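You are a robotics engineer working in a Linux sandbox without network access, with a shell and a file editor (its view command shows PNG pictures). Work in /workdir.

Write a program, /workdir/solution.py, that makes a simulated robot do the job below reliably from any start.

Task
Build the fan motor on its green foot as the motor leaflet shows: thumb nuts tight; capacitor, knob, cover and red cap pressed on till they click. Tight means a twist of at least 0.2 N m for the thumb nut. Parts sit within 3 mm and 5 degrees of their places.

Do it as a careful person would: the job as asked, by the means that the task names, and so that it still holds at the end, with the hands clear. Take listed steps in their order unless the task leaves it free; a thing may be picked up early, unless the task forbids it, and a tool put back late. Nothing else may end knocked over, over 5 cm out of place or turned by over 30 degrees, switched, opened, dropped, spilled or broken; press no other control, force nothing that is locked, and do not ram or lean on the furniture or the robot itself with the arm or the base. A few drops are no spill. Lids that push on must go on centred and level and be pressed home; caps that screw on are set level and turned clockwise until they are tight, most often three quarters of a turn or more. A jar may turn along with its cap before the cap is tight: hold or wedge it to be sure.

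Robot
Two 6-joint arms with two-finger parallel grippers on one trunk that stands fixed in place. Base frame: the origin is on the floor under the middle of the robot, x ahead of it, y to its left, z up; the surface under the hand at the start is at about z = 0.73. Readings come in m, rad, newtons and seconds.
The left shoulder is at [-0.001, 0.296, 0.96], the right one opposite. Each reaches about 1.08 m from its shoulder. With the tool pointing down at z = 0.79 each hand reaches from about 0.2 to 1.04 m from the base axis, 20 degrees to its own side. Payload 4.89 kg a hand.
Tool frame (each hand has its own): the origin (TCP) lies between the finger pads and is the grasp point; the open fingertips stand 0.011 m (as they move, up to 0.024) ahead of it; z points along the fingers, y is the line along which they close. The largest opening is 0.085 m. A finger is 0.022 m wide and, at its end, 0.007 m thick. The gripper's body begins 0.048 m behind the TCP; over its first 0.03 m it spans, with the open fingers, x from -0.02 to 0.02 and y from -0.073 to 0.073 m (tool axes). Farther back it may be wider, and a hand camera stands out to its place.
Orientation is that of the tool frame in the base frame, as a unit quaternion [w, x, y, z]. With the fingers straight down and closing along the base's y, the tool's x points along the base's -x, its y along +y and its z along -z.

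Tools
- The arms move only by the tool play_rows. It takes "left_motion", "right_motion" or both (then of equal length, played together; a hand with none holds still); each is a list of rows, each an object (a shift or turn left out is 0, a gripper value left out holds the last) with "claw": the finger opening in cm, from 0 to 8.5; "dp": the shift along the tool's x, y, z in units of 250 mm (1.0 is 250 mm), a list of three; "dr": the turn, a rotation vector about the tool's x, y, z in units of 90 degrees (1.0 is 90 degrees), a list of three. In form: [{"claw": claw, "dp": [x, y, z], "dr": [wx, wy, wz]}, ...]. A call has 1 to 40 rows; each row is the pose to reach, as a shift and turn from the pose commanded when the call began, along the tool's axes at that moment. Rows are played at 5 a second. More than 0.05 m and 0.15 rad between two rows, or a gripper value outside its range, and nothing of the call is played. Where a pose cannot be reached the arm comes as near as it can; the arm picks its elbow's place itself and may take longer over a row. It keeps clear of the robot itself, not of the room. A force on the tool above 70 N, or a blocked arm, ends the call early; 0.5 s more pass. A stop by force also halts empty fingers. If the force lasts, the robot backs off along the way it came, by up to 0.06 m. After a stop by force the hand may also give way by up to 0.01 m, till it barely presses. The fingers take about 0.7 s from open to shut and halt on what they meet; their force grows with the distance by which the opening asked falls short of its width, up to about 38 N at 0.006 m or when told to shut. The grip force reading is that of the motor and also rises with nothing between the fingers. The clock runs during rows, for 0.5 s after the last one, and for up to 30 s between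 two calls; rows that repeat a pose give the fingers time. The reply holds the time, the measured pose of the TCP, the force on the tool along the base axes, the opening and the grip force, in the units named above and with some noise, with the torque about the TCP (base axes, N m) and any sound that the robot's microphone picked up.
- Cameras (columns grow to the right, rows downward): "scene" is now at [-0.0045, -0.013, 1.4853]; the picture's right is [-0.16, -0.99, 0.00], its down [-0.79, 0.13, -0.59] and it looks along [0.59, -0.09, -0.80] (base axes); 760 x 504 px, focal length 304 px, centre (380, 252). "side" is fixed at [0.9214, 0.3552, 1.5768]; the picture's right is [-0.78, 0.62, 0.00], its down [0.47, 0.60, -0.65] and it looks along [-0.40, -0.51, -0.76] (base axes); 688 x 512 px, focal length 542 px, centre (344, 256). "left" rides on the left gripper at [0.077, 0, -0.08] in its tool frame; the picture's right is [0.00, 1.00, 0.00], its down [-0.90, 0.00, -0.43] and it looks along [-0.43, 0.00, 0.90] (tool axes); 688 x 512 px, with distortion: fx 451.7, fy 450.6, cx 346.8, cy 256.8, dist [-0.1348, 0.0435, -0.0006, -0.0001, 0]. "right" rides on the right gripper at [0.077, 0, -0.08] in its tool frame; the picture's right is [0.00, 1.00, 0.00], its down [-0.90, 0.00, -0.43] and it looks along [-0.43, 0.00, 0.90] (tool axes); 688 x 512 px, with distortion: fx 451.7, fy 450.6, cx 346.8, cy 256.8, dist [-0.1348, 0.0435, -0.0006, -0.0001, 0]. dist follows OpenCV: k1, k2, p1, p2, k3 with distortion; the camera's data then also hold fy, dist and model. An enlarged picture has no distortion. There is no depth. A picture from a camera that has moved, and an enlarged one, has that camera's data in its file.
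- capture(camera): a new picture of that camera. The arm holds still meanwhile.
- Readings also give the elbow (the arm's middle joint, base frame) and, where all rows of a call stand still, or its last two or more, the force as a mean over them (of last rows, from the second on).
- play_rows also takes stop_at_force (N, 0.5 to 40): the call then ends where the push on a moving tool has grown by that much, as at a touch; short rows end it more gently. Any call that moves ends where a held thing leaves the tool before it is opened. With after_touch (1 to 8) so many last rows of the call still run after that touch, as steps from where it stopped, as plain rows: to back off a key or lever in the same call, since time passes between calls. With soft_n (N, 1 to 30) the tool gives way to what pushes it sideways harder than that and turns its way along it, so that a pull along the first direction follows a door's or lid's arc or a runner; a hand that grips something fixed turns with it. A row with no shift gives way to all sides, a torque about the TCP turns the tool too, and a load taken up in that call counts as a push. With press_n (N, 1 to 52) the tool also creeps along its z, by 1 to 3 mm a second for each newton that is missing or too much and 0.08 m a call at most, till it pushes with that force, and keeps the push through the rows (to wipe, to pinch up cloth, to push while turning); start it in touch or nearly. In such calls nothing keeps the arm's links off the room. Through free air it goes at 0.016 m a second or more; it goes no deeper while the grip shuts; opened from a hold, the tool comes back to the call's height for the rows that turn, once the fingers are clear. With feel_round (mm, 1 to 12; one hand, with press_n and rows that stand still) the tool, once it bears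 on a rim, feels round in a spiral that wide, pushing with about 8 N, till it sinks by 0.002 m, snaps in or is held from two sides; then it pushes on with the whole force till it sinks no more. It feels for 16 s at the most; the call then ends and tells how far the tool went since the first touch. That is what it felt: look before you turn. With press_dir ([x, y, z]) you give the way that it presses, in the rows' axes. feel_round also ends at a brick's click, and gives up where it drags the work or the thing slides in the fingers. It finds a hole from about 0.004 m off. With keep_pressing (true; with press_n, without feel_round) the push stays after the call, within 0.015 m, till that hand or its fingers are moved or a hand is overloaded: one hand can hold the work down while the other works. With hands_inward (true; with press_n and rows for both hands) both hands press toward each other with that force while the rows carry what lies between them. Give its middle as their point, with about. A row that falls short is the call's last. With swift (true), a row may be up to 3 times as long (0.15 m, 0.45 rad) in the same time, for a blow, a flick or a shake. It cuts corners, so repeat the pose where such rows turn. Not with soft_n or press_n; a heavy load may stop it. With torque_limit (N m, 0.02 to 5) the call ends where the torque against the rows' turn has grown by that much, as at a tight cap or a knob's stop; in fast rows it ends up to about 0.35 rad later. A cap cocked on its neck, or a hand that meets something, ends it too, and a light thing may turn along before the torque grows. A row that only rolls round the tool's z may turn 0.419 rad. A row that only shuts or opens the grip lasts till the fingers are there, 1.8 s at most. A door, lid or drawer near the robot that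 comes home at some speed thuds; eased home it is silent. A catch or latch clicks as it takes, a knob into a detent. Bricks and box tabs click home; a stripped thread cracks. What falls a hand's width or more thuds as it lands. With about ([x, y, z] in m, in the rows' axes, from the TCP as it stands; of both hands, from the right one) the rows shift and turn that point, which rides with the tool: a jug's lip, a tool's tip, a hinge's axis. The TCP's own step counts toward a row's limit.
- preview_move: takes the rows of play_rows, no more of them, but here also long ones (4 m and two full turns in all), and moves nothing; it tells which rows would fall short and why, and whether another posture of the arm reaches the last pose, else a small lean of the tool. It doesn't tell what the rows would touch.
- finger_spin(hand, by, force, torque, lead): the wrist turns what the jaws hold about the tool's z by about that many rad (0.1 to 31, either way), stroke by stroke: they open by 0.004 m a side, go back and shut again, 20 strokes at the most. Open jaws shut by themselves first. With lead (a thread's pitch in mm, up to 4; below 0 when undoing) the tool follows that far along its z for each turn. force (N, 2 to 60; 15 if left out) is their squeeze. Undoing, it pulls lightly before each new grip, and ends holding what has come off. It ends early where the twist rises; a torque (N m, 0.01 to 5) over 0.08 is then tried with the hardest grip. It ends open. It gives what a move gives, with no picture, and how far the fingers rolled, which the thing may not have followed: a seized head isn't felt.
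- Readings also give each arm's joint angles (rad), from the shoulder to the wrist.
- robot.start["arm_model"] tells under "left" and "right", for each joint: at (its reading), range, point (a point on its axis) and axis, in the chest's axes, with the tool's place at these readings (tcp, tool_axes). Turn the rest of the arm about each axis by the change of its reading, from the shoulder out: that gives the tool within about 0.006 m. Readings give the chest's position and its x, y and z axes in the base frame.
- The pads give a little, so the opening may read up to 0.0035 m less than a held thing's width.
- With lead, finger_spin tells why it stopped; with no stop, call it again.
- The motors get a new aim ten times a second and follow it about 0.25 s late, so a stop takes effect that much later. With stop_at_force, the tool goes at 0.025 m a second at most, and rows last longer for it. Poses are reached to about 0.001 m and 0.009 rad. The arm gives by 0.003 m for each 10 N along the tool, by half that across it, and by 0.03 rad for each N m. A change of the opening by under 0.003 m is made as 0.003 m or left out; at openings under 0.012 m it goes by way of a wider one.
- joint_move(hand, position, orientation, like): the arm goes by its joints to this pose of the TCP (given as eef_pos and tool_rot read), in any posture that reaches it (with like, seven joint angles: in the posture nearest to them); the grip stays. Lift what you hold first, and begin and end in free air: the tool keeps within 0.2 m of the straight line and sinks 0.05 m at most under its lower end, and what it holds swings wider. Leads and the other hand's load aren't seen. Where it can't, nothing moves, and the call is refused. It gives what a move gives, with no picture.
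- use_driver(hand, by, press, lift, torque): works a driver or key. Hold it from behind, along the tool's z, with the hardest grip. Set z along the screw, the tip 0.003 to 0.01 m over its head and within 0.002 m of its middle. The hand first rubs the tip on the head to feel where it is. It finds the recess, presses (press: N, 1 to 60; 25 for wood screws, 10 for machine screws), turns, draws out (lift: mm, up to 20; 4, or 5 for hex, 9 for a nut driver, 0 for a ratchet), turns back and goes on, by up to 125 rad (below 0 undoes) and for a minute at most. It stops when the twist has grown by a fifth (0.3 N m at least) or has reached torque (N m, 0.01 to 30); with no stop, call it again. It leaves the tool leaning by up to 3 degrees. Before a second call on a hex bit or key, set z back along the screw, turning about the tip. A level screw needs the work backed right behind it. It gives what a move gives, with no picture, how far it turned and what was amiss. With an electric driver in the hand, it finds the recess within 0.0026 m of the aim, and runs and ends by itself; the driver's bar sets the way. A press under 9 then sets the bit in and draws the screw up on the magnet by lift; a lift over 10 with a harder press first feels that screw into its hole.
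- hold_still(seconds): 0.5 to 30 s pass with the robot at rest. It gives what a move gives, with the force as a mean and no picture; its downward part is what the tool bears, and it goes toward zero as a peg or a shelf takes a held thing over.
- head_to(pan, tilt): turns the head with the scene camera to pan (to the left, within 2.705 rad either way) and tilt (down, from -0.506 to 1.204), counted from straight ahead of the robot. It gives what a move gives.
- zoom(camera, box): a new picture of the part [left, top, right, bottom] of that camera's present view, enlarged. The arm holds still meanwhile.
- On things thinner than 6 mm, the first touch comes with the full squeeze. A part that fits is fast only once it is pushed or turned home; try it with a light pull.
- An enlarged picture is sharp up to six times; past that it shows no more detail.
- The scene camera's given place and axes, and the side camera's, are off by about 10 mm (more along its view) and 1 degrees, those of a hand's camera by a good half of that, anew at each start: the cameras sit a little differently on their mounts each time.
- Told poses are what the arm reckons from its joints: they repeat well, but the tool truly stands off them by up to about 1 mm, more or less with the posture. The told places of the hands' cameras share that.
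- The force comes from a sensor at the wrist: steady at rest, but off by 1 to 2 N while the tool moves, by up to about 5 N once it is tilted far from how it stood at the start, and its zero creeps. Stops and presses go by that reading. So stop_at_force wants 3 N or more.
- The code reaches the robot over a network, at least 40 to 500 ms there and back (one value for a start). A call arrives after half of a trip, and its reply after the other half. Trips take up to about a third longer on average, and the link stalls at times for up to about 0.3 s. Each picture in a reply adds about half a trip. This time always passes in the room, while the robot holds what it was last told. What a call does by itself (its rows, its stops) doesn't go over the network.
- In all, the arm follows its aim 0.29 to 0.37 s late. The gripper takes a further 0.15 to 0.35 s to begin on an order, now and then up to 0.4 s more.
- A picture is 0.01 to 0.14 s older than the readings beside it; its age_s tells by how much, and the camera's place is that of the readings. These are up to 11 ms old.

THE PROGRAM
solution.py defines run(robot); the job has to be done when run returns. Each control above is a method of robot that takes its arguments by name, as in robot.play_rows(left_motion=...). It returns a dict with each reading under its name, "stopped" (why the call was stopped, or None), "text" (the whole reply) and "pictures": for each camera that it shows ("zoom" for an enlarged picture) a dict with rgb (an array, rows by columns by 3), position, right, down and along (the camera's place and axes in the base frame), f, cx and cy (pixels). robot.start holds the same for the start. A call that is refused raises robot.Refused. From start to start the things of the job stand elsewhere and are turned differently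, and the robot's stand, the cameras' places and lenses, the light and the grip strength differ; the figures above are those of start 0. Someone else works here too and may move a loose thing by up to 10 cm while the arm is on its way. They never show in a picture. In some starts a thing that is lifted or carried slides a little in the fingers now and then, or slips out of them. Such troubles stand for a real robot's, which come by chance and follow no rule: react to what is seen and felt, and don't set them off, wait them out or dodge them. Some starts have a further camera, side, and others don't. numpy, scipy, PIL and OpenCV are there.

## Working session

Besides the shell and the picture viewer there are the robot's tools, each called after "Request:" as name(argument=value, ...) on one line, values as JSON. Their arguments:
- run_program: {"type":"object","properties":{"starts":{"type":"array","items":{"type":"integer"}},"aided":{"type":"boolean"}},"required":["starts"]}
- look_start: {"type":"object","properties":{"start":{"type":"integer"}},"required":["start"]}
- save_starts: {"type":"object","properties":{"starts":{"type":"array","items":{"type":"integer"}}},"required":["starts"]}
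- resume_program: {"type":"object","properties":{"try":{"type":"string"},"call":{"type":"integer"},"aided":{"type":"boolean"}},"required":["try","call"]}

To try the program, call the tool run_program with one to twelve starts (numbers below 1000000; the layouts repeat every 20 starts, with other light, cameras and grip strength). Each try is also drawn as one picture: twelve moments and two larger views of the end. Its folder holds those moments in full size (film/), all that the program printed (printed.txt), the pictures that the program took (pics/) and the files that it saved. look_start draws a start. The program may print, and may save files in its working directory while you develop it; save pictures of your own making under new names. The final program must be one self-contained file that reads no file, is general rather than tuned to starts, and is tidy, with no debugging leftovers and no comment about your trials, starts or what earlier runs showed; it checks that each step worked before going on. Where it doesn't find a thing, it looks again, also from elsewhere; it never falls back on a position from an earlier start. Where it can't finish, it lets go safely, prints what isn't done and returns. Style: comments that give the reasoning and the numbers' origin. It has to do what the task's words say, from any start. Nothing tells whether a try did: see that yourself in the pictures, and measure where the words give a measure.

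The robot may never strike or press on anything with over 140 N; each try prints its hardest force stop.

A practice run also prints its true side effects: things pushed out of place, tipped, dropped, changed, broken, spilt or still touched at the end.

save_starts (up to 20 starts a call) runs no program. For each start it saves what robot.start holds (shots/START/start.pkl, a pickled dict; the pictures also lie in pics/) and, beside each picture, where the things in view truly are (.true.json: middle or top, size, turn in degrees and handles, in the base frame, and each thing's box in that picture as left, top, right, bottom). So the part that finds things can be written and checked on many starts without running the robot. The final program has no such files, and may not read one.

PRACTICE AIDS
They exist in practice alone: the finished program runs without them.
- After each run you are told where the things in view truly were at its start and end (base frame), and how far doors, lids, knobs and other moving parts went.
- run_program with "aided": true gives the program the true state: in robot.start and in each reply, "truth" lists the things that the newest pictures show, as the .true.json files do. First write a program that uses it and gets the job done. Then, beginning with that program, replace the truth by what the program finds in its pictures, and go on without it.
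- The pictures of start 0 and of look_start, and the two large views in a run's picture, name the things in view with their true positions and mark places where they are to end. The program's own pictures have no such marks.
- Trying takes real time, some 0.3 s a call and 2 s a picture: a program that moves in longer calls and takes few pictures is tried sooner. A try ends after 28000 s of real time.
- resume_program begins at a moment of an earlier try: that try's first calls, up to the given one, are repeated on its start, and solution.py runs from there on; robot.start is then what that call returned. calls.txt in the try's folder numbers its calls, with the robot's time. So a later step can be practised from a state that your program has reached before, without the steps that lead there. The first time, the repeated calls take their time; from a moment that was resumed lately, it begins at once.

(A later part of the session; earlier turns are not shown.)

```bash
cd /workdir && cat src/55_relief.py
```

```text
# ---------------------------------------------------------------------------------------------
# Maps of the table, made from many pictures
# ---------------------------------------------------------------------------------------------

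class Grid:
    """Square cells over a part of the table; maps on it are indexed [y, x]."""

    def __init__(self, low, high, cell):
        self.low, self.cell = np.array(low[:2], float), cell
        self.size = tuple(int(n) for n in np.ceil((np.array(high[:2]) - self.low) / cell) + 1)

    def places(self, x, y, z):
        return np.column_stack([self.low + self.cell * np.column_stack([x, y]), z + 0. * np.ravel(x)])

    def homography(self, view, z):
        """From cells on the level z to the view's pixels."""
        lens = np.array([[view.f, 0, view.centre[0]], [0, view.f, view.centre[1]], [0, 0, 1]])
        return lens @ view.camera.R.T @ np.column_stack([X * self.cell, Y * self.cell, vec(*self.low, z) - view.camera.p])

    def warp(self, image, homography):
        return cv2.warpPerspective(image, homography, self.size, flags=cv2.INTER_LINEAR | cv2.WARP_INVERSE_MAP)


def find_rectangle(grid, image, sides, bands):
    """(score, pose) of the rectangle on the table that fits a map best.

    The score is a weighted sum of the map's means over bands: (from, to, weight), counted outward from the outline.
    """
    n, best = math.ceil((norm(sides) / 2 + 30) / grid.cell), (0., None)
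    offsets = np.stack(np.meshgrid(*[np.arange(-n, n + 1) * grid.cell] * 2), -1)
    for yaw in turns(144)[:72] - PI / 2:
        beyond = np.max(abs(offsets @ rot(Z * yaw)[:2, :2]) - vec(*sides) / 2, -1)
        masks = [((beyond > inner) & (beyond < outer), weight) for inner, outer, weight in bands]
        score = cv2.filter2D(image, -1, sum(weight * mask / mask.sum() for mask, weight in masks))
        y, x = np.unravel_index(score.argmax(), score.shape)
        best = max(best, (score[y, x], upright(grid.places(x, y, TABLE)[0], yaw)), key=first)
    return best


def find_foot(views):
    """The place of the green plate's middle and its turn, which may be off by half a turn; or None."""
    grid = Grid((150, -500), (1000, 500), 4.)
    green, seen = 0., 1e-3
    for view in views:
        r, g, b = cv2.split(cv2.GaussianBlur(view.rgb.astype(np.float32), (0, 0), 1.))
        # The table's wood is redder than green under any light; the fan is bluer.
        homography, free = grid.homography(view, TABLE + PLATE), view.free()
        green = green + grid.warp(free * ((g > 1.08 * r + 2) & (g > b)), homography)
        seen = seen + grid.warp(free, homography)
    # A green wall is as green outside the plate's outline as inside it.
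    score, pose = find_rectangle(grid, green / seen, (110, 200), ((-99, 0, 1), (4, 24, -1.5)))
    return pose if score > .45 else None


def find_board(points, views):
    """The pose of the wooden board, from the points on edges at its height; or None."""
    grid = Grid((150, -800), (1000, 500), 4.)
    x, y = ((points[abs(points[:, 2] - TABLE - BOARD_SIZE[2]) < 4, :2] - grid.low) / grid.cell + .5).T
    edges = np.float32(np.histogram2d(y, x, grid.size[::-1], [(0, n) for n in grid.size[::-1]])[0] > 0)
    score, pose = find_rectangle(grid, edges, BOARD_SIZE[:2], ((-3, 6, 1), (12, 24, -1)))
    if score < .3:
        return None
    pose = fit(BOARD, pose, views, stiffness((5, 5, .01), (1e-4, 1e-4, .05)), (6, 4, 3, 2, 1.5, 1), every=2)
    for view in views:
        view.shed()
    return pose


def shades(rgb):
    """Brightness and two hues on a log scale, on which an edge is as strong in shadow as in light."""
    return np.log(rgb.astype(np.float32) + 12) @ np.float32([[.33, .7, .35], [.34, -.7, .35], [.33, 0, -.7]])


def colours_at(view, points):
    pixels = view.project(points)[0]
    u, v = np.round(pixels[view.inside(pixels)]).astype(int).T
    return shades(view.rgb[v, u])


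def colour_of(kind, pose, views):
    """A part's shades less the wood's, from the darker half of the views: glare only ever brightens."""
    skin, colours = kind.skin[::1 + len(kind.skin) // 200], []
    for view in views:
        seen = colours_at(view, pose(skin[~kind.shape.hides(skin, pose.inv()(view.camera.p), .3)]))
        if len(seen) > 10:
            colours.append(seen.mean(0) - view.arm.wood)
    return np.mean(sorted(colours, key=lambda c: c[0])[:(len(colours) + 1) // 2], 0) if colours else vec(9, 9, 9)


def likeness(seen, due):
    """Near 1 where two colours are alike, near 0 where they aren't. Glare may take half of a hue away."""
    grey = vec(0, -.06, -.14)
    seen, due = seen - grey, due - grey
    due[1:] *= np.clip(seen[1:] @ due[1:] / (due[1:] @ due[1:] + 1e-6), .5, 1.1)
    off = (seen - due) / (vec(.4, .06, .09) + vec(0, .2, .2) * abs(due))
    return 1 / (1 + (off @ off) ** 2 / 6)


def colour_match(kind, pose, views):
    """Over the foot, the black parts mirror its green."""
    seen, tints = colour_of(kind, pose, views), (0, .5, 1) if kind in (BLACK, KNOB) else (0,)
    return max(likeness(seen, kind.colour + tint * vec(0, -.13, -.1)) for tint in tints)


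def merit_of(kind, pose, views, blockers, reach=1.):
    """About 1 where the views show the part at this pose, under 0.5 where they don't."""
    return support(kind.shape, pose, views, blockers, reach) / kind.shows * colour_match(kind, pose, views)


def evidence(kind, pose, views, blockers):
    """Weighs poses of a part against each other: missing edges count against one, as a quarter match by chance."""
    shown, length = tally(kind.shape, pose, views, blockers, .8)
    return shown - .25 * length


def standing(kind, shift, rise, turn, tilt=.005):
    """The belief that a part stands level, and is round or turned by about that much."""
    return stiffness((shift, shift, rise), (tilt, tilt, turn if kind.period else 1e-4))


def settle(kind, pose, views, blockers, reaches=(4, 3, 2, 1.5, 1, 1, .7)):
    """(merit, pose) of the best fit near a pose. A tilt must fit clearly better than none to be believed."""
    starts = [(pose, stiffness(4., .25), .9)]
    if pose.tilt > .5 and not kind.plain:
        starts.append((pose @ kind.flip, stiffness(4., .25), .9))
    if pose.tilt < .5:
        starts.append((pose.turned(shortest_turn(pose.axis, Z), pose(kind.middle)), standing(kind, 5., 1.5, .2), 1.))
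    found = []
    for start, prior, odds in starts:
        fitted = fit(kind.shape, start, views, prior, reaches, blockers, pivot=kind.middle, every=2)
        found.append((odds * evidence(kind, fitted, views, blockers), fitted))
    pose = max(found, key=first)[1]
    return merit_of(kind, pose, views, blockers), pose


def attitudes(kind, odd, step):
    """Rotations for a search, step mm apart at the part's rim: those that it mostly has, or all the others."""
    def fine(angle, apart):
        return np.linspace(0, angle, max(1, round(angle * kind.radius / apart)), endpoint=False)

    if not odd:
        lying = [rot(Z * a) @ rot(Y * PI / 2) for a in fine(2 * PI, step)] if kind in (CAPACITOR, ROTOR) else []
        return [rot(Z * a) for a in fine(kind.period, step)] + lying
    step *= 1.4 if kind.radius < 35 else 1.8 if kind is ROTOR else 4.
    tilts = np.append(fine(PI / 2, step)[1:], PI / 2)
    tilts = tilts if kind.plain else np.concatenate([tilts, PI - tilts[:-1]])
    return [rot(Z * a) @ rot(Y * PI) for a in fine(kind.period, step) if not kind.plain] + [
        rot(Z * a) @ rot(Y * tilt) @ rot(Z * spin) for tilt in tilts for spin in fine(kind.period, 1.5 * step)
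        for a in fine(2 * PI, step / math.sin(tilt) ** .5)]


class Survey:
    """What a set of views shows over a part of the table, level by level.

    An edge that lies on a level falls on the same cells of it in all views. agreement tells how
    alike the views' colour slopes are in each cell; lines, on the fine levels, how much each
    cell looks like an edge that faces each of four directions, 22.5 degrees apart.
    """

    def __init__(self, views, low, high, top=0., step=2.):
        """The levels lie step apart within the box from low to high, and farther apart from there up to top."""
        self.views, self.step, self.grid = views, step, Grid(low, high, step)
        self.fine = np.arange(max(low[2], TABLE) - 3 * step, high[2], step)
        self.levels = np.append(self.fine, np.arange(self.fine[-1] + 3.5, top, 3.5))
        shape = self.grid.size[::-1]
        self.agreement = np.zeros((len(self.levels), *shape), np.uint8)
        self.lines = np.zeros((4, len(self.fine), *shape), np.int8)
        sources = []
        for view in views:
            pixel = view.f * self.step / (view.camera.p[2] - TABLE)
            image = shades(cv2.GaussianBlur(view.rgb, (0, 0), .4 * pixel)) * 64 + (-150, 128, 128)
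            sources.append((view, np.uint8(np.clip(image, 0, 255)),
                            cv2.erode(view.free().astype(np.uint8), np.ones((9, 9)), borderValue=0)))
        for k, z in enumerate(self.levels):
            slopes, (own, count, cos, sin) = np.zeros((6, *shape), np.float32), np.zeros((4, *shape), np.float32)
            for view, image, free in sources:
                homography = self.grid.homography(view, z)
                seen = self.grid.warp(free, homography)
                x, y, w, h = cv2.boundingRect(seen)
                if min(w, h) < 3 or z > view.camera.p[2] - 60:
                    continue
                box = np.s_[..., y:y + h, x:x + w]
                flat = cv2.warpPerspective(image, homography @ [[1, 0, x], [0, 1, y], [0, 0, 1]], (w, h), None,
                                           cv2.INTER_LINEAR | cv2.WARP_INVERSE_MAP, cv2.BORDER_REPLICATE)
                g = np.array([cv2.Sobel(c, cv2.CV_32F, *d) for d in ((1, 0), (0, 1)) for c in cv2.split(flat)])
                # A step of 7 % in brightness counts half; the wood's grain is fainter.
                g *= seen[box] / np.sqrt(np.einsum('cyx,cyx->yx', g, g) + np.float32(18 ** 2))
                xx, yy = np.einsum('cyx,cyx->yx', g[:3], g[:3]), np.einsum('cyx,cyx->yx', g[3:], g[3:])
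                slopes[box] += g
                own[box] += xx + yy
                count[box] += seen[box]
                if k < len(self.fine):
                    cos[box] += xx - yy
                    sin[box] += 2 * np.einsum('cyx,cyx->yx', g[:3], g[3:])
            pairs = (np.einsum('cyx,cyx->yx', slopes, slopes) - own) / (count * (count - 1) + 3)
            self.agreement[k] = np.clip(255 * cv2.GaussianBlur(pairs, (0, 0), 1.), 0, 255)
            if k < len(self.fine):
                self.lines[:, k] = [100 * (cos * math.cos(a) + sin * math.sin(a)) / (count + .7) for a in turns(8)[:4]]

    def relief(self):
        """Points on the edges of all that stands on the table."""
        found = []
        for view in self.views:
            image = shades(cv2.GaussianBlur(view.rgb, (0, 0), 1.))
            gx, gy = (np.int16(cv2.Sobel(image, cv2.CV_32F, *d) * 125) for d in ((1, 0), (0, 1)))
            v, u = np.nonzero(cv2.Canny(gx, gy, 12, 25, L2gradient=True) * view.free())
            rays = np.column_stack([(np.column_stack([u, v]) - view.centre) / view.f, 1 + 0 * u])[::2] @ view.camera.R.T
            rays = rays[rays[:, 2] < -.3]
            rays = rays / rays[:, 2:]
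            scores = np.zeros((len(self.levels), len(rays)), np.float32)
            for k, z in enumerate(self.levels):
                cells = (view.camera.p + rays * (z - view.camera.p[2]))[:, :2] - self.grid.low
                scores[k] = cv2.remap(self.agreement[k], np.float32(cells[None] / self.step), None, cv2.INTER_LINEAR)[0]
            # Each edge pixel takes the level on which the views agree best, if no other comes near.
            z, best = self.levels[scores.argmax(0)], scores.max(0)
            rival = np.where(abs(self.levels[:, None] - z) > 14, scores, 0).max(0)
            keep = (best > 65) & (rival < .8 * best)
            found.append(view.camera.p + rays[keep] * (z[keep] - view.camera.p[2])[:, None])
        # A point counts where three views have one.
        votes = 0
        points = np.vstack(found)
        for own in found:
            votes = votes + (cKDTree(own).query(points, distance_upper_bound=4.)[0] < 4)
        return points[(votes >= 3) & (points[:, 2] > TABLE + 5)]

    def places_like(self, kind, rotations, rests):
        """Poses whose edges the maps show, the best first: each place's best rotation and each rotation's best place.

        rests is the range of levels, counted from the lowest, on which the part's underside may lie.
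        """
        margin = math.ceil(kind.radius / self.step) + 1
        height, width = np.array(self.lines.shape[2:]) - 2 * margin
        best, which, lift = np.zeros((3, height, width), np.int16)
        poses, found = [], set()
        for R in rotations:
            pose = Pose(R=R).shifted(-R @ kind.middle)
            pose = pose.shifted(-Z * kind.bottom(pose))
            eye = pose.inv()(Z * 1e4)
            points, tangents, weights = kind.shape.outline(eye)
            tangents = tangents @ R.T
            length = np.cumsum(weights * ~kind.shape.hides(points, eye, .3) * np.hypot(*tangents.T[:2]))
            chosen = np.searchsorted(length, (np.arange(64) + .5) / 64 * length[-1])
            cells = np.round(pose(points[chosen]) / self.step).astype(int) + (margin, margin, 3)
            facing = np.round(np.arctan2(tangents[chosen, 0], -tangents[chosen, 1]) * 8 / PI).astype(int) % 8
            score = np.zeros((len(rests), height, width), np.int16)
            for (x, y, z), k in zip(cells, facing):
                layers = self.lines[k % 4, z + rests.start:z + rests.stop:rests.step, y:y + height, x:x + width]
                (np.add if k < 4 else np.subtract)(score[:len(layers)], layers, out=score[:len(layers)])
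            z, y, x = np.unravel_index(score.argmax(), score.shape)
            found.add((score[z, y, x], len(poses), z, y, x))
            for z, layer in enumerate(score):
                better = layer > best
                best[better], which[better], lift[better] = layer[better], len(poses), z
            poses.append(pose)
        for y, x in np.argwhere((best == cv2.dilate(best, np.ones((9, 9)))) & (best > 0)):
            found.add((best[y, x], which[y, x], lift[y, x], y, x))
        return [poses[i].shifted(self.grid.places(x + margin, y + margin, self.fine[3] + rests[z] * self.step)[0])
                for _, i, z, y, x in sorted(found, reverse=True)[:1500]]

    def views_of(self, at, radius):
        """The nearest views of a ball, cut down to it."""
        crops = (view.crop(at, radius) for view in sorted(self.views, key=lambda view: norm(view.camera.p - at)))
        return list(itertools.islice(filter(None, crops), 6))

    def hints(self, kind, rotations, rests, bench, each):
        """Poses worth a fit, with their views: free on the bench, of the right colour, and unlike each other.

        each is how many attitudes are given for one place.
        """
        given = []
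        for pose in self.places_like(kind, rotations, rests):
            middle = pose(kind.middle)
            near = [other for at, other in given if norm(at - middle) < min(.6 * kind.radius, 12)]
            if len(near) < each and all(kind.turn_between(pose, other) > .4 for other in near):
                given.append((middle, pose))
                views = [] if bench.taken(kind, pose, .35) else self.views_of(middle, kind.radius + 8)
                if views and colour_match(kind, pose, views) > .15:
                    yield pose, views

    def candidates(self, kind, odd, bench, count):
        """(merit, pose) of the likeliest places of a kind; the best first."""
        # The board is 10 mm high; in odd attitudes a part may lie on anything.
        rests = range(0, len(self.fine) - 15, 2) if odd else range(0, 6, 5)
        hints = self.hints(kind, attitudes(kind, odd, 2.5 * self.step), rests, bench, 1 + odd)
        found = [settle(kind, pose, views, bench.blockers(pose(kind.middle)))
                 for pose, views in itertools.islice(hints, count)]
        return sorted(found, key=first, reverse=True)

    def suspects(self, kind, bench):
        """Places worth a closer look for a part in any attitude, the likeliest first."""
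        found, places, scale = [], [], vec(.4, .06, .09)
        for merit, pose in self.candidates(kind, False, bench, 8) + self.candidates(kind, True, bench, 50):
            at = pose(kind.middle)
            # Shadows and the board's edges make shapes of bare wood.
            colour = colour_of(kind, pose, self.views_of(at, kind.radius + 8))
            to_wood, to_part = norm(colour / scale), norm((colour - kind.colour) / scale)
            if merit > .25 and kind.bottom(pose) > TABLE - 6 and not bench.taken(kind, pose):
                found.append((merit * to_wood / (to_wood + to_part), at))
        for _, at in sorted(found, key=first, reverse=True):
            if all(norm(at - other) > 6 + .5 * kind.radius for other in places):
                places.append(at)
        self.found = sorted(found, key=first, reverse=True)  # DEV
        return places

    def best_fit(self, kind, bench):
        """(merit, pose) of the place and attitude that account for most edges; the fits race in two rounds."""
        blockers, poses = bench.blockers(vec(*self.grid.low, TABLE), reach=250.), []
        for odd, count in ((False, 10), (True, 50)):
            hints = self.hints(kind, attitudes(kind, odd, 2.5 * self.step), range(len(self.fine)), bench, count - 8)
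            poses += [pose for pose, _ in itertools.islice(hints, count)]

        def weight(pose):
            if kind.bottom(pose) < TABLE - 2.5 or bench.taken(kind, pose):
                return -math.inf
            return evidence(kind, pose, self.views, blockers) * colour_match(kind, pose, self.views)

        poses = [fit(kind.shape, pose, self.views, stiffness(4., .25), (3, 2, 2, 1.5, 1), blockers, pivot=kind.middle,
                     every=2) for pose in poses]
        found = [settle(kind, pose, self.views, blockers, (2, 1.5, 1, .7, .5, .5))
                 for pose in sorted(poses, key=weight, reverse=True)[:6]]
        self.found = [(weight(pose), merit, pose) for merit, pose in found]  # DEV
        return max((fitted for fitted in found if weight(fitted[1]) > 0), key=lambda fitted: weight(fitted[1]),
                   default=(0., None))
```

```bash
cd /workdir && cat src/60_bench.py src/70_hands.py
```

```text
# ---------------------------------------------------------------------------------------------
# What is where on the bench
# ---------------------------------------------------------------------------------------------

def spread_evenly(points, spacing):
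    """One point of each cube of that size."""
    return points[np.unique(np.floor(points / spacing).astype(int) @ [1, 10 ** 4, 10 ** 8], return_index=True)[1]]


def at_rest(kind, pose):
    """A measured pose, made exactly level, flat or on the table where it is so within its error."""
    if kind.plain and pose.axis[2] < 0:
        pose = pose @ kind.flip
    for axis, error in ((Z, .05), (-Z, .05), (unit(pose.axis * [1, 1, 0] + 1e-9), .15)):
        if angle_between(pose.axis, axis) < error:
            pose = pose.turned(shortest_turn(pose.axis, axis), pose(kind.middle))
    if not kind.period and abs(pose.axis[2]) < .999:
        # A round part that leans is given a level y, along which the fingers can shut.
        pose = pose.spun(math.atan2(pose.R[2, 1], pose.R[2, 0]))
    height = kind.bottom(pose) - TABLE
    return pose.shifted(-Z * height * (height < 2.5))


class Thing:
    def __init__(self, kind, pose):
        self.kind, self.pose, self.built = kind, pose, False
        # Whether close pictures have shown how it lies, the tool's orientations that have failed on it,
        # and where the fingers' ends were when something was in their way.
        self.examined, self.failures, self.snags = False, [], []

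    @property
    def middle(self):
        return self.pose(self.kind.middle)


class Bench:
    """The foot, the parts, points on the wooden board, and points on whatever else stands on the table."""

    def __init__(self):
        self.foot, self.things, self.board, self.clutter = None, [], np.zeros((0, 3)), np.zeros((0, 3))
        # Where parts have been seen, and where parts have been set down.
        self.sites, self.used = [], []

    def blockers(self, near, without=None, reach=110.):
        """The shapes that may hide something at a point."""
        return [(FOOT, self.foot)] * (without is not FOOT and norm(self.foot.p - near) < 160 + reach) + [
            (thing.kind.shape, thing.pose) for thing in self.things
            if thing is not without and norm(thing.middle - near) < thing.kind.radius + reach]

    def taken(self, kind, pose, share=.15):
        """Whether more than that share of a part there would be inside the foot or another part."""
        core, inside = pose(kind.core), False
        for shape, where in self.blockers(pose(kind.middle), reach=kind.radius):
            inside = inside | (shape.distances(where.inv()(core)) < 0)
        return np.mean(inside) > share

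    def loose(self, kind):
        return [thing for thing in self.things if thing.kind is kind and not thing.built]

    def add(self, kind, pose):
        """Enters a part, and takes the points that it accounts for out of the clutter."""
        thing = Thing(kind, pose)
        self.things.append(thing)
        self.sites.append(thing.middle)
        self.forget(pose(kind.skin))
        return thing

    def forget(self, skin):
        """Takes the clutter away from over and round a thing: its edges lend their height to the table beside it."""
        middle = skin.mean(0)
        footprint = np.vstack([middle + (skin - middle) * share for share in (1, .6, .25)])
        near = cKDTree(footprint[:, :2]).query(self.clutter[:, :2], distance_upper_bound=9.)[0] < 9
        self.clutter = self.clutter[~near | (self.clutter[:, 2] > skin[:, 2].max() + 30)]

    def map_clutter(self, survey):
        """Replaces the clutter within a survey by what it shows there besides the known things."""
        low, high = survey.grid.low + 10, survey.grid.low + survey.step * vec(*survey.grid.size) - 10
        outside = np.any((self.clutter[:, :2] < low) | (self.clutter[:, :2] > high), 1)
        self.clutter = spread_evenly(np.vstack([self.clutter[outside], survey.relief()]), 2.5)
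        board = None if len(self.board) else find_board(self.clutter, survey.views)
        if board:
            self.board = board(np.array([point for point in BOARD.skin() if point[2] > 1]))
        # The board's walls and shadow reach out 12 mm from its edge in the maps.
        beside = cKDTree(self.board[:, :2]).query(self.clutter[:, :2], distance_upper_bound=12.)[0] < 12
        self.clutter = self.clutter[~beside | (self.clutter[:, 2] > TABLE + BOARD_SIZE[2] + 5)]
        for skin in self.skins():
            self.forget(skin)
        self.drop_specks()

    def drop_specks(self):
        """Patches of under 30 points are chance matches; the smallest part gives more."""
        pairs = cKDTree(self.clutter).query_pairs(5., output_type='ndarray')
        links = coo_matrix((np.ones(len(pairs)), pairs.T), (len(self.clutter),) * 2)
        patch = connected_components(links, directed=False)[1]
        self.clutter = self.clutter[np.bincount(patch)[patch] >= 30]

    def identify(self, survey, wanted):
        """Enters those of the wanted parts that a survey shows beyond doubt, and gives the others."""
        wanted = list(wanted)
        # A small part's outline can be found within a large part, so the large ones come first.
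        for large in (True, False):
            kinds = [kind for kind in dict.fromkeys(wanted) if (kind.radius > 35) == large]
            found = [(merit, kind, pose) for kind in kinds for merit, pose in survey.candidates(kind, False, self, 12)]
            for merit, kind, pose in sorted(found, key=first, reverse=True):
                if kind in wanted and merit > .75 and not self.taken(kind, pose):
                    self.add(kind, at_rest(kind, pose))
                    self.things[-1].merit = merit  # DEV
                    wanted.remove(kind)
        self.drop_specks()
        return wanted

    def skins(self, without=None):
        foot = [self.foot(FOOT_SKIN)] if self.foot else []
        return foot + [thing.pose(thing.kind.skin) for thing in self.things if thing is not without]

    def cloud(self, without=None):
        return np.vstack([self.clutter, self.board, *self.skins(without)])

    def surroundings(self, near, floor, without):
        """Points above a floor that a hand at a point could touch: on known things, nearest first; on the clutter;
        and under the clutter's edges, where there mostly are walls."""
        board, clutter = (points[points[:, 2] > floor] for points in (self.board, self.clutter))
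        cloud = np.vstack([board, *self.skins(without)])
        close = np.linalg.norm(cloud - near, axis=1) < 70
        known = np.vstack([spread_evenly(cloud[close], 2.), spread_evenly(cloud[~close], 6.)])
        edges = spread_evenly(clutter[np.linalg.norm((clutter - near)[:, :2], axis=1) < 150], 5.)
        walls = np.vstack([edges - Z * depth for depth in range(10, 150, 5)])
        walls = spread_evenly(walls[walls[:, 2] > floor + 5], 5.)
        return known[np.argsort(np.linalg.norm(known - near, axis=1))], clutter, walls

    def fall(self, skin):
        """How far a thing can fall before it meets something, by the points of its skin."""
        cloud = self.cloud()
        gap = cKDTree(skin[:, :2]).query(cloud[:, :2], distance_upper_bound=6.)[0]
        return skin[:, 2].min() - cloud[(gap < 6) & (cloud[:, 2] < skin[:, 2].min() + 3), 2].max(initial=TABLE)

    def skyline(self):
        """A function that tells how far points must be raised to pass over all that is within 20 mm of them."""
        def cells(points):
            return tuple(np.clip((points[:, :2] + [500, 1000]) / 5, 0, 399).astype(int).T)

        cloud, heights = self.cloud(), np.full((400, 400), TABLE, np.float32)
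        np.maximum.at(heights, cells(cloud), cloud[:, 2])
        heights = cv2.dilate(heights, cv2.getStructuringElement(cv2.MORPH_ELLIPSE, (9, 9)))
        return lambda points: float(np.max(heights[cells(points)] - points[:, 2]))

    def free_spots(self, kind, without, count=5):
        """Empty places near the foot, among those where parts have stood: the table is known to be there."""
        spots = np.mgrid[300:850:10., -600:450:10.].reshape(2, -1).T
        spots = spots[Delaunay(np.array(self.sites)[:, :2]).find_simplex(spots) >= 0]
        taken = np.vstack([self.cloud(without), *self.used])
        gap = cKDTree(spread_evenly(taken * [1, 1, 0], 4.)[:, :2]).query(spots)[0]
        score = np.minimum(gap, kind.radius + 50) - .08 * np.linalg.norm(spots - self.foot.p[:2], axis=1)
        found = []
        for _ in range(count):
            found.append(vec(*spots[score.argmax()], TABLE))
            score[np.linalg.norm(spots - found[-1][:2], axis=1) < 70] = -np.inf
        return found

    def assembly(self):
        back = self.foot.inv()
        return Assembly([(FOOT, Pose())] + [(thing.kind.shape, back @ thing.pose) for thing in self.things if thing.built])

    def move_foot(self, foot):
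        for thing in self.things:
            if thing.built:
                thing.pose = foot @ self.foot.inv() @ thing.pose
        self.foot = foot


def calibrate(views, foot, mount, reaches):
    """Fits the foot's place and the error of a hand camera's mount to views from several sides.

    Each view may also shift a little by itself, as the arm stands off its told pose. The pads
    don't share in that, so they tie the camera to the real fingers.
    """
    start, shifts = foot, np.zeros((len(views), 3))
    # The foot stands level on the table; a mount is off by about 6 mm and 0.6 degrees.
    prior = np.diag(1 / np.square([30, 30, .5, 1e-4, 1e-4, .3] + [6] * 3 + [.012] * 3 + [.4] * shifts.size))
    for reach in reaches:
        rows, misses, weights = [], [], []
        for i, view in enumerate(views):
            targets = [(FOOT, foot, shifts[i])] + [(PADS, view.tool, 0)] * (reach <= 2 and view.opening > 84)
            for shape, pose, shift in targets[::-1]:
                camera = view.camera = (view.told @ mount).shifted(shift)
                found = view.match(shape, pose, reach, every=1 + (reach > 2))
                if found:
                    points, directions, miss, weight, quality = found
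                    J = np.zeros((len(points), len(prior)))
                    J[:, 6:12] = np.hstack([-directions @ camera.R, np.cross(camera.p - points, directions) @ camera.R])
                    if shape is FOOT:
                        J[:, :6] = np.hstack([directions, np.cross(points - foot.p, directions)])
                        J[:, 12 + 3 * i:15 + 3 * i] = -directions
                    rows.append(J)
                    misses.append(miss)
                    weights.append(weight * quality)
        pull = np.concatenate([vec(*start.p[:2], TABLE) - foot.p, rotvec(start.R @ foot.R.T),
                               -mount.p, -rotvec(mount.R), -shifts.ravel()])
        step = robust_solve(np.vstack(rows), np.concatenate(misses), np.concatenate(weights), reach, prior, pull)
        foot = foot.turned(step[3:6], foot.p).shifted(step[:3])
        mount = mount @ Pose(step[6:9], rot(step[9:12]))
        shifts += step[12:].reshape(-1, 3)
    return foot, mount
# ---------------------------------------------------------------------------------------------
# Moving about over the bench
# ---------------------------------------------------------------------------------------------

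class Stop(Exception):
    """The job can't be finished."""


class Setback(Stop):
    """An attempt went wrong in a way that another attempt may mend."""


class Hands:
    """Both arms. One works while the other rests high up at its side."""

    WRIST = 60 * vec((0, 0, -1), (.8, 0, -.6), (-.8, 0, -.6), (0, .8, -.6), (0, -.8, -.6))

    def __init__(self, robot):
        self.robot, self.bench = robot, Bench()
        self.arms = [Arm(robot, 'left'), Arm(robot, 'right')]

    def use(self, arm):
        for other in self.arms:
            if other is not arm:
                self.park(other)

    def park(self, arm):
        if norm(arm.aim.p - arm.rest.p) > 30:
            self.travel(arm, arm.rest)

    def body(self, arm, tool, opening):
        """Points on the hand, its load and the underside of the wrist."""
        points = [tool(hand_skin(round(opening))), (arm.wrist(tool)[:, None] + self.WRIST).reshape(-1, 3)]
        return np.vstack(points + ([(tool @ arm.held)(arm.load.kind.skin[::5])] if arm.load else []))

    def way(self, arm, goal, opening):
        """Poses that lead through free air to the goal or to above it; None if the arm can't go there."""
        rise = self.bench.skyline()
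        # Where the straight way passes too near the shoulder, the way leads by the arm's own side of the table.
        for goals in ([goal], [Pose((520, 200 * arm.sign, 1020), DOWN), goal]):
            line = [arm.aim, *arm.route(goals, stride=32.)]
            own = vec(*(tool.p[2] for tool in line))
            safe = own + 15 + [max(rise(self.body(arm, tool, width)) for width in {opening, arm.opening})
                               for tool in line]
            if np.any(safe > own + 1):
                # The hand stays high till a step past an obstacle, climbs and sinks at about 45 degrees,
                # and doesn't dip between two obstacles.
                index = np.arange(len(line))
                heights = np.max(safe - 30 * np.maximum(abs(index[:, None] - index) - 1, 0), 1)
                heights = np.minimum(np.maximum.accumulate(heights), np.maximum.accumulate(heights[::-1])[::-1])
                goals = [tool.shifted(Z * max(lift, 0)) for tool, lift in zip(line, heights - own)]
                # The repeated poses keep the lagging arm from cutting the corners.
                goals = [goals[0], *goals, goals[-1], goal.shifted(Z * max(safe[-1] - own[-1], 0))]
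            if arm.reaches([*goals, goal]):
                return goals
        return None

    def travel(self, arm, goal, opening=None, snags=None):
        """Takes the hand to a pose: fast where it is clear of everything, and the rest by feel."""
        arm.recheck_aim()
        goals = self.way(arm, goal, arm.opening if opening is None else opening)
        if not goals:
            raise Setback(f'the {arm.side} arm has no way to where it is needed')
        arrived = arm.move(*goals, opening=opening, rest=2)
        self.check_load(arm)
        if arrived and goals[-1].p[2] > goal.p[2] + 1:
            arrived = arm.feel(goal)
            self.check_load(arm)
        if not arrived and norm(arm.pose.p - goal.p) > 4:
            if snags is not None:
                snags.append(arm.finger_ends())
            arm.move(arm.aim.shifted(Z * 20), stride=10.)
            raise Setback(f'the {arm.side} arm was stopped on its way')

    def check_load(self, arm):
        if arm.load and not arm.has_load():
            raise Setback(f'the {arm.load.kind.name} is not in the fingers')

    def views_round(self, at, radius):
        """Pictures of a ball from up to four sides, from as near as the surroundings allow."""
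        views, rise = [], self.bench.skyline()
        for arm in sorted(self.arms, key=lambda arm: norm(arm.base - at) + 120 * (arm.aim.p[2] > 1100)):
            self.use(arm)
            ahead = arm.twist(Pose(at, DOWN))
            for twist in np.sign(arm.twist(arm.aim) + 1e-6) * vec(2.35, .8, -.8, -2.35):
                turned = [rot(Z * (twist - ahead + by)) @ DOWN for by in (0, -.4, .4)]
                tools = [Pose(at - R @ CAMERA(Z * (max(220, 2 * radius) + extra)), R)
                         for extra in (0, 70, 140, 220) for R in turned]
                for tool in tools:
                    if (arm.strain(tool) < math.inf and in_sight(at, tool) and rise(self.body(arm, tool, 85)) < -15
                            and self.way(arm, tool, 85)):
                        self.travel(arm, tool, 85)
                        views.append(arm.look(at, radius))
                        break
            if len(views) >= 3:
                break
        dump_views(views, 'round')  # DEV
        return views
```

```bash
cd /workdir && cat src/30_parts.py
```

```text
# ---------------------------------------------------------------------------------------------
# The kit, as measured in close pictures. Each part's frame has its origin under the part's axis
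# and z up as it is built in. The foot's origin is under the motor's axis, with -y toward the knob.
# ---------------------------------------------------------------------------------------------

TABLE = 730.
DIAGONALS = [heading(PI / 4 + k * PI / 2)[:2] for k in range(4)]
STUDS = [46.85 * d for d in DIAGONALS]
RING, SPINDLE, FRAME = (28, -74.2), (28.1, -122.4), (-26.25, -98.3)
PLATE, PLATE_MIDDLE, STUD_TOP = 16., Pose((0, -44.55, 0)), 113.4


def foot_shape():
    shape = Shape(2.).box(109.8, 199.6, .5, PLATE, PLATE_MIDDLE.p[:2], rounding=4.)
    for at in STUDS:
        shape.tube(6.97, PLATE, 25, at=at, bottom=0).tube(2.75, 25, 96.4, at=at, top=None, bottom=None)
        shape.tube(2.95, 96.4, STUD_TOP, at=at, top=1.2, bottom=0, trust=2.)
    shape.tube(16.5, PLATE, 27.8, 12.75, RING, bottom=0, mouth=.8)
    shape.tube(9, PLATE, 21, at=SPINDLE, bottom=0).tube(2.9, 21, 33.7, at=SPINDLE, top=1., bottom=0)
    for side in (-1, 1):
        shape.box(2.9, 37.2, PLATE, 21.8, FRAME + vec(side * 11.1, 0), along=(1,))
        shape.box(25.1, 2.9, PLATE, 21.8, FRAME + vec(0, side * 20.05))
    return shape


def shield_shape(height, spokes):
    """The ring, ears and spokes that both end shields have."""
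    shape = Shape().tube(42, 0, height, 38.6)
    for k, d in enumerate(DIAGONALS):
        shape.tube(7.2, 0, height, 3.55, STUDS[k])
        shape.box(19, 10, *spokes, 29.5 * d, PI / 4 + k * PI / 2, along=(0,))
    return shape


def stator_shape():
    shape = Shape().tube(40.6, 11.5, 29.6, 22.8)
    shape.tube(36.7, 27, 41.3, 25.3, top=3.5, mouth=3.5, bottom=None, trust=.5)
    shape.tube(36.7, 0, 14, 25.3, top=None, mouth=3.5, bottom=3.5, trust=.5)
    for at in STUDS:
        shape.tube(7.1, 11.5, 29.6, 3.65, at)
    return shape


def rotor_shape():
    # The bright shaft's sides are faint, and any straight edge looks like them.
    shape = Shape().tube(5.9, 50.6, 118, top=None, bottom=None, trust=.4).tube(5.9, 118, 125, top=1.5, bottom=None)
    shape.tube(21.76, 28, 44.8).tube(20, 44.8, 48.3, 13, bottom=None).tube(20, 24.5, 28, 13, top=None, mouth=None)
    shape.tube(8.6, 44.8, 50.6, bottom=None).tube(8.6, 19.3, 28, top=None, trust=.3)
    return shape.tube(5.9, 0, 19.3, top=None, bottom=1.)


def bearing_shape():
    shape = Shape(1.).tube(15.94, 0, 10, 6.47)
    for r in (13.06, 9.34):
        shape.circle(r, 10).circle(r, 0, up=-1)
    return shape


def terminal_shape():
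    shape = Shape(1.).box(36.2, 18.1, 0, 15.5, rounding=.6)
    for at in itertools.product((-12, 0, 12), (-4.5, 4.5)):
        shape.circle(2.67, 15.8, at)
    return shape


def cover_shape():
    shape = Shape(1.).solid(Pose((0, 0, 19)), (24.7, 15.7, 1.8))
    for a in (-1, 1):
        shape.solid(Pose((0, a * 14.35, 10.6)), (24.7, 1.35, 10.2)).solid(Pose((a * 23.35, 0, 10.6)), (1.35, 15.7, 10.2))
        shape.line(vec(-22, a * 13, 0), vec(22, a * 13, 0), -a * Y, -Z)
        shape.line(vec(a * 22, -13, 0), vec(a * 22, 13, 0), -a * X, -Z)
        for b in (-1, 1):
            shape.line(vec(22.45 * a, 13.4 * b, 0), vec(22.45 * a, 13.4 * b, 20), a * X, b * Y, 2.9)
            z, r = (20.1, 1.1) if b > 0 else (.2, .2)
            shape.line(vec(-23, a * (16.3 - r), z), vec(23, a * (16.3 - r), z), a * Y, b * Z, r)
            shape.line(vec(a * (25.35 - r), -14, z), vec(a * (25.35 - r), 14, z), a * X, b * Z, r)
    return shape


def nut_shape():
    return Shape(1.).tube(12.35, 5.1, 14, 3.45).tube(7.05, 0, 5.1, 3.45, top=None, bottom=1., trust=.6)


def knob_shape():
    return Shape(1.).tube(12.2, 0, 13.1, top=.2).tube(11.8, 11, 15, top=1.8, bottom=None).circle(3.5, 0, up=-1)


def capacitor_shape():
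    shape = Shape(1.).tube(12.55, 0, 52.2, top=2., bottom=2.).circle(10.3, 52.2)
    return shape.circle(12.55, 24.2, out=1, up=0).circle(12.55, 40, out=1, up=0)


def cap_shape():
    return Shape(1.).tube(11.05, 0, 12, top=2.4).circle(6.2, 0, up=-1)


def fan_shape():
    shape = Shape().tube(13, 0, 20, 6.1, trust=2.)
    # Half of a twisted blade's outline: out from the axis, across, and up from its middle.
    half = vec((12, 5, 5.3), (40, 18.7, 5.8), (50.8, 18.8, 4.6), (59.7, 9.3, 2))
    corners = np.vstack([half * [1, -1, -1], [60.4, 0, 0], half[::-1]])
    for k in range(5):
        blade = upright((0, 0, 10.3), k * 2 * PI / 5)
        for a, b in zip(blade(corners), blade(corners[1:])):
            shape.line(a, b, Z, Z, trust=.5).line(a, b, -Z, -Z, trust=.5)
        for out, length, width, pitch in ((17, 4, 7, .65), (27, 6, 10, .42), (44, 11, 14, .27)):
            shape.solid(blade @ Pose((out, 0, 0), rot(X * pitch)), (length, width, .3))
    return shape


class Kind:
    """A kind of part and how it can be held.

    colour: its mean shades (see shades) less those of the table's wood.
    width, band: the width that the fingers shut on, and between which heights it has it.
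    tips: heights on the part for the fingertips, the best first.
    period: the turn about its axis after which it is the same again, 0 if it is round.
    sides: the directions, counted from its y, along which the fingers may shut.
    room: the gap between each open finger and the part.
    plain: it is the same upside down.
    shows: the share of its edges that pictures show (see support); dark and rounded parts show fewer.
    pinch: radius, height and thickness of another place that flat fingers can take: a ring's wall, the rotor's core.
    """

    def __init__(self, name, shape, colour, width, band, tips, period=0., sides=turns(24), room=5., plain=False,
                 shows=.68, pinch=None):
        self.name, self.shape, self.colour = name, shape, vec(*colour)
        self.width, self.band, self.tips = width, band, tips
        self.period, self.sides, self.plain, self.shows, self.pinch = period, sides, plain, shows, pinch
        self.wide = min(width + 2 * room, 85)
        self.skin = shape.skin()
        self.height = self.skin[:, 2].max()
        self.girth = abs(self.skin[:, 1]).max()
        self.middle = vec(0, 0, self.height / 2)
        self.radius = float(np.linalg.norm(self.skin - self.middle, axis=1).max())
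        self.flip = Pose(2 * self.middle, rot(X * PI))
        inner = np.random.default_rng(0).uniform(self.skin.min(0), self.skin.max(0), (4000, 3))
        self.core = inner[shape.distances(inner) < -.8][:80]

    def turn_between(self, a, b):
        """The angle between two poses, leaving out turns after which the part looks the same."""
        b = b @ self.flip if self.plain and a.axis @ b.axis < 0 else b
        return angle_between(a.axis, b.axis) + (abs(wrap((a.inv() @ b).yaw, self.period)) if self.period else 0)

    def bottom(self, pose):
        return pose(self.skin)[:, 2].min()


FOOT = foot_shape()
FOOT_SKIN = FOOT.skin()
BOARD_SIZE = 249, 211.5, 10
BOARD = Shape(3.).box(*BOARD_SIZE[:2], 0, BOARD_SIZE[2])
# The shields are as wide as the open hand, so they are taken by their hubs.
BLACK = Kind('black end shield', shield_shape(24, (0, 5)).tube(20.45, 5, 10, 16.5, mouth=.8, bottom=None)
             .tube(20.45, 0, 5, 7, top=.2), (-.82, -.04, -.12), 40.9, (0, 10), (3,), PI / 2, turns(4), 1.6, shows=.55,
             pinch=(39.5, 15, 5.))
# The silver shield's boss is held best across eight flats.
SILVER = Kind('silver end shield', shield_shape(32, (29, 32)).tube(20.56, 21, 32, 7, mouth=None)
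              .tube(12.9, 32, 42, 6.9, bottom=None), (-.31, -.06, -.15), 25.8, (32, 42), (33.5,), PI / 2,
              turns(8) + PI / 8, pinch=(39.5, 18, 5.))
STATOR = Kind('stator', stator_shape(), (-.51, .08, .02), 81.2, (11.5, 29.6), (15, 20), PI / 2, turns(4), 1.9, True,
              shows=.49, pinch=(30.3, 22, 20.6))
ROTOR = Kind('rotor', rotor_shape(), (-.32, -.05, -.13), 11.8, (58, 125), (68, 80, 92), room=7., shows=.58,
             pinch=(0, 36.4, 43.5))
BEARING = Kind('bearing', bearing_shape(), (-.13, .03, -.08), 31.9, (0, 10), (2.5, 5.5), plain=True, shows=.74)
SLEEVE = Kind('sleeve', Shape(1.).tube(9.8, 0, 10.5, 6.55), (-.34, .07, .28), 19.6, (0, 10.5), (3, 5.5), plain=True)
NUT = Kind('thumb nut', nut_shape(), (-.34, .07, .32), 24.5, (5.1, 14), (6,), shows=.65)
KNOB = Kind('knob', knob_shape(), (-.58, -.04, -.12), 24.4, (0, 13), (3, 6))
CAPACITOR = Kind('capacitor', capacitor_shape(), (.09, -.11, -.24), 25.1, (18, 50), (26, 33), shows=.78)
TERMINAL = Kind('terminal block', terminal_shape(), (.25, -.06, -.11), 18.1, (0, 15.5), (8,), PI, turns(2), shows=.72)
COVER = Kind('cover', cover_shape(), (-.22, .07, .46), 32.6, (0, 20), (8, 13), PI, turns(2), shows=.78)
COLLAR = Kind('collar', Shape(1.).tube(15.1, 0, 7.6, 6.37), (.31, -.08, -.19), 30.2, (0, 7.6), (2,), plain=True,
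              shows=.74)
FAN = Kind('fan', fan_shape(), (-.07, -.38, -.54), 26, (15.6, 20), (16,), 2 * PI / 5, plain=True)
CAP = Kind('red cap', cap_shape(), (-.24, .39, .13), 22.1, (0, 9.6), (2.5,))


class Step:
    """One part to build in.

    seat: its place in the foot's frame. entry: how far above that it first meets its mate, which
    is the foot or a part built in before. inside: how far above its seat it is past all that it
    can catch on; from there it drops, clicks or is screwed home.
    """

    def __init__(self, kind, z, entry, mate=None, at=(0, 0), yaw=0., finish=None, inside=5.):
        self.kind, self.seat, self.entry = kind, upright((*at, z), yaw), entry - z
        self.inside = {'click': self.entry - .8, 'screw': 8.}.get(finish, min(inside, self.entry - 2.5))
        self.mate, self.finish, self.thing = mate, finish, None


TIGHT = .2
SHAFT_TOP = 147.
# The leaflet's order. Each height is the sum of the parts underneath. The nuts go on crosswise.
STEPS = [
    Step(BLACK, 25.6, STUD_TOP),
    Step(BEARING, 31.2, 35.6, BLACK),
    Step(STATOR, 38.1, STUD_TOP - 11.5),
    Step(ROTOR, 22., 51., STATOR),
    Step(SLEEVE, 74., SHAFT_TOP, ROTOR),
    Step(BEARING, 84.3, SHAFT_TOP, ROTOR),
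    Step(SILVER, 67.8, SHAFT_TOP - 21, ROTOR, inside=3.5),
    *(Step(NUT, 100., STUD_TOP, at=STUDS[k], finish='screw') for k in (0, 2, 1, 3)),
    Step(KNOB, 21., 33.7, at=SPINDLE, finish='click'),
    Step(CAPACITOR, PLATE, 27.8, at=RING, finish='click'),
    Step(TERMINAL, PLATE, 21.8, at=FRAME, yaw=PI / 2),
    Step(COVER, PLATE, 32., at=FRAME, yaw=PI / 2, finish='click'),
    Step(COLLAR, 110., SHAFT_TOP, ROTOR),
    Step(FAN, 118., SHAFT_TOP, ROTOR, yaw=-PI / 2),
    Step(CAP, 138., SHAFT_TOP, ROTOR, finish='click'),
]
```

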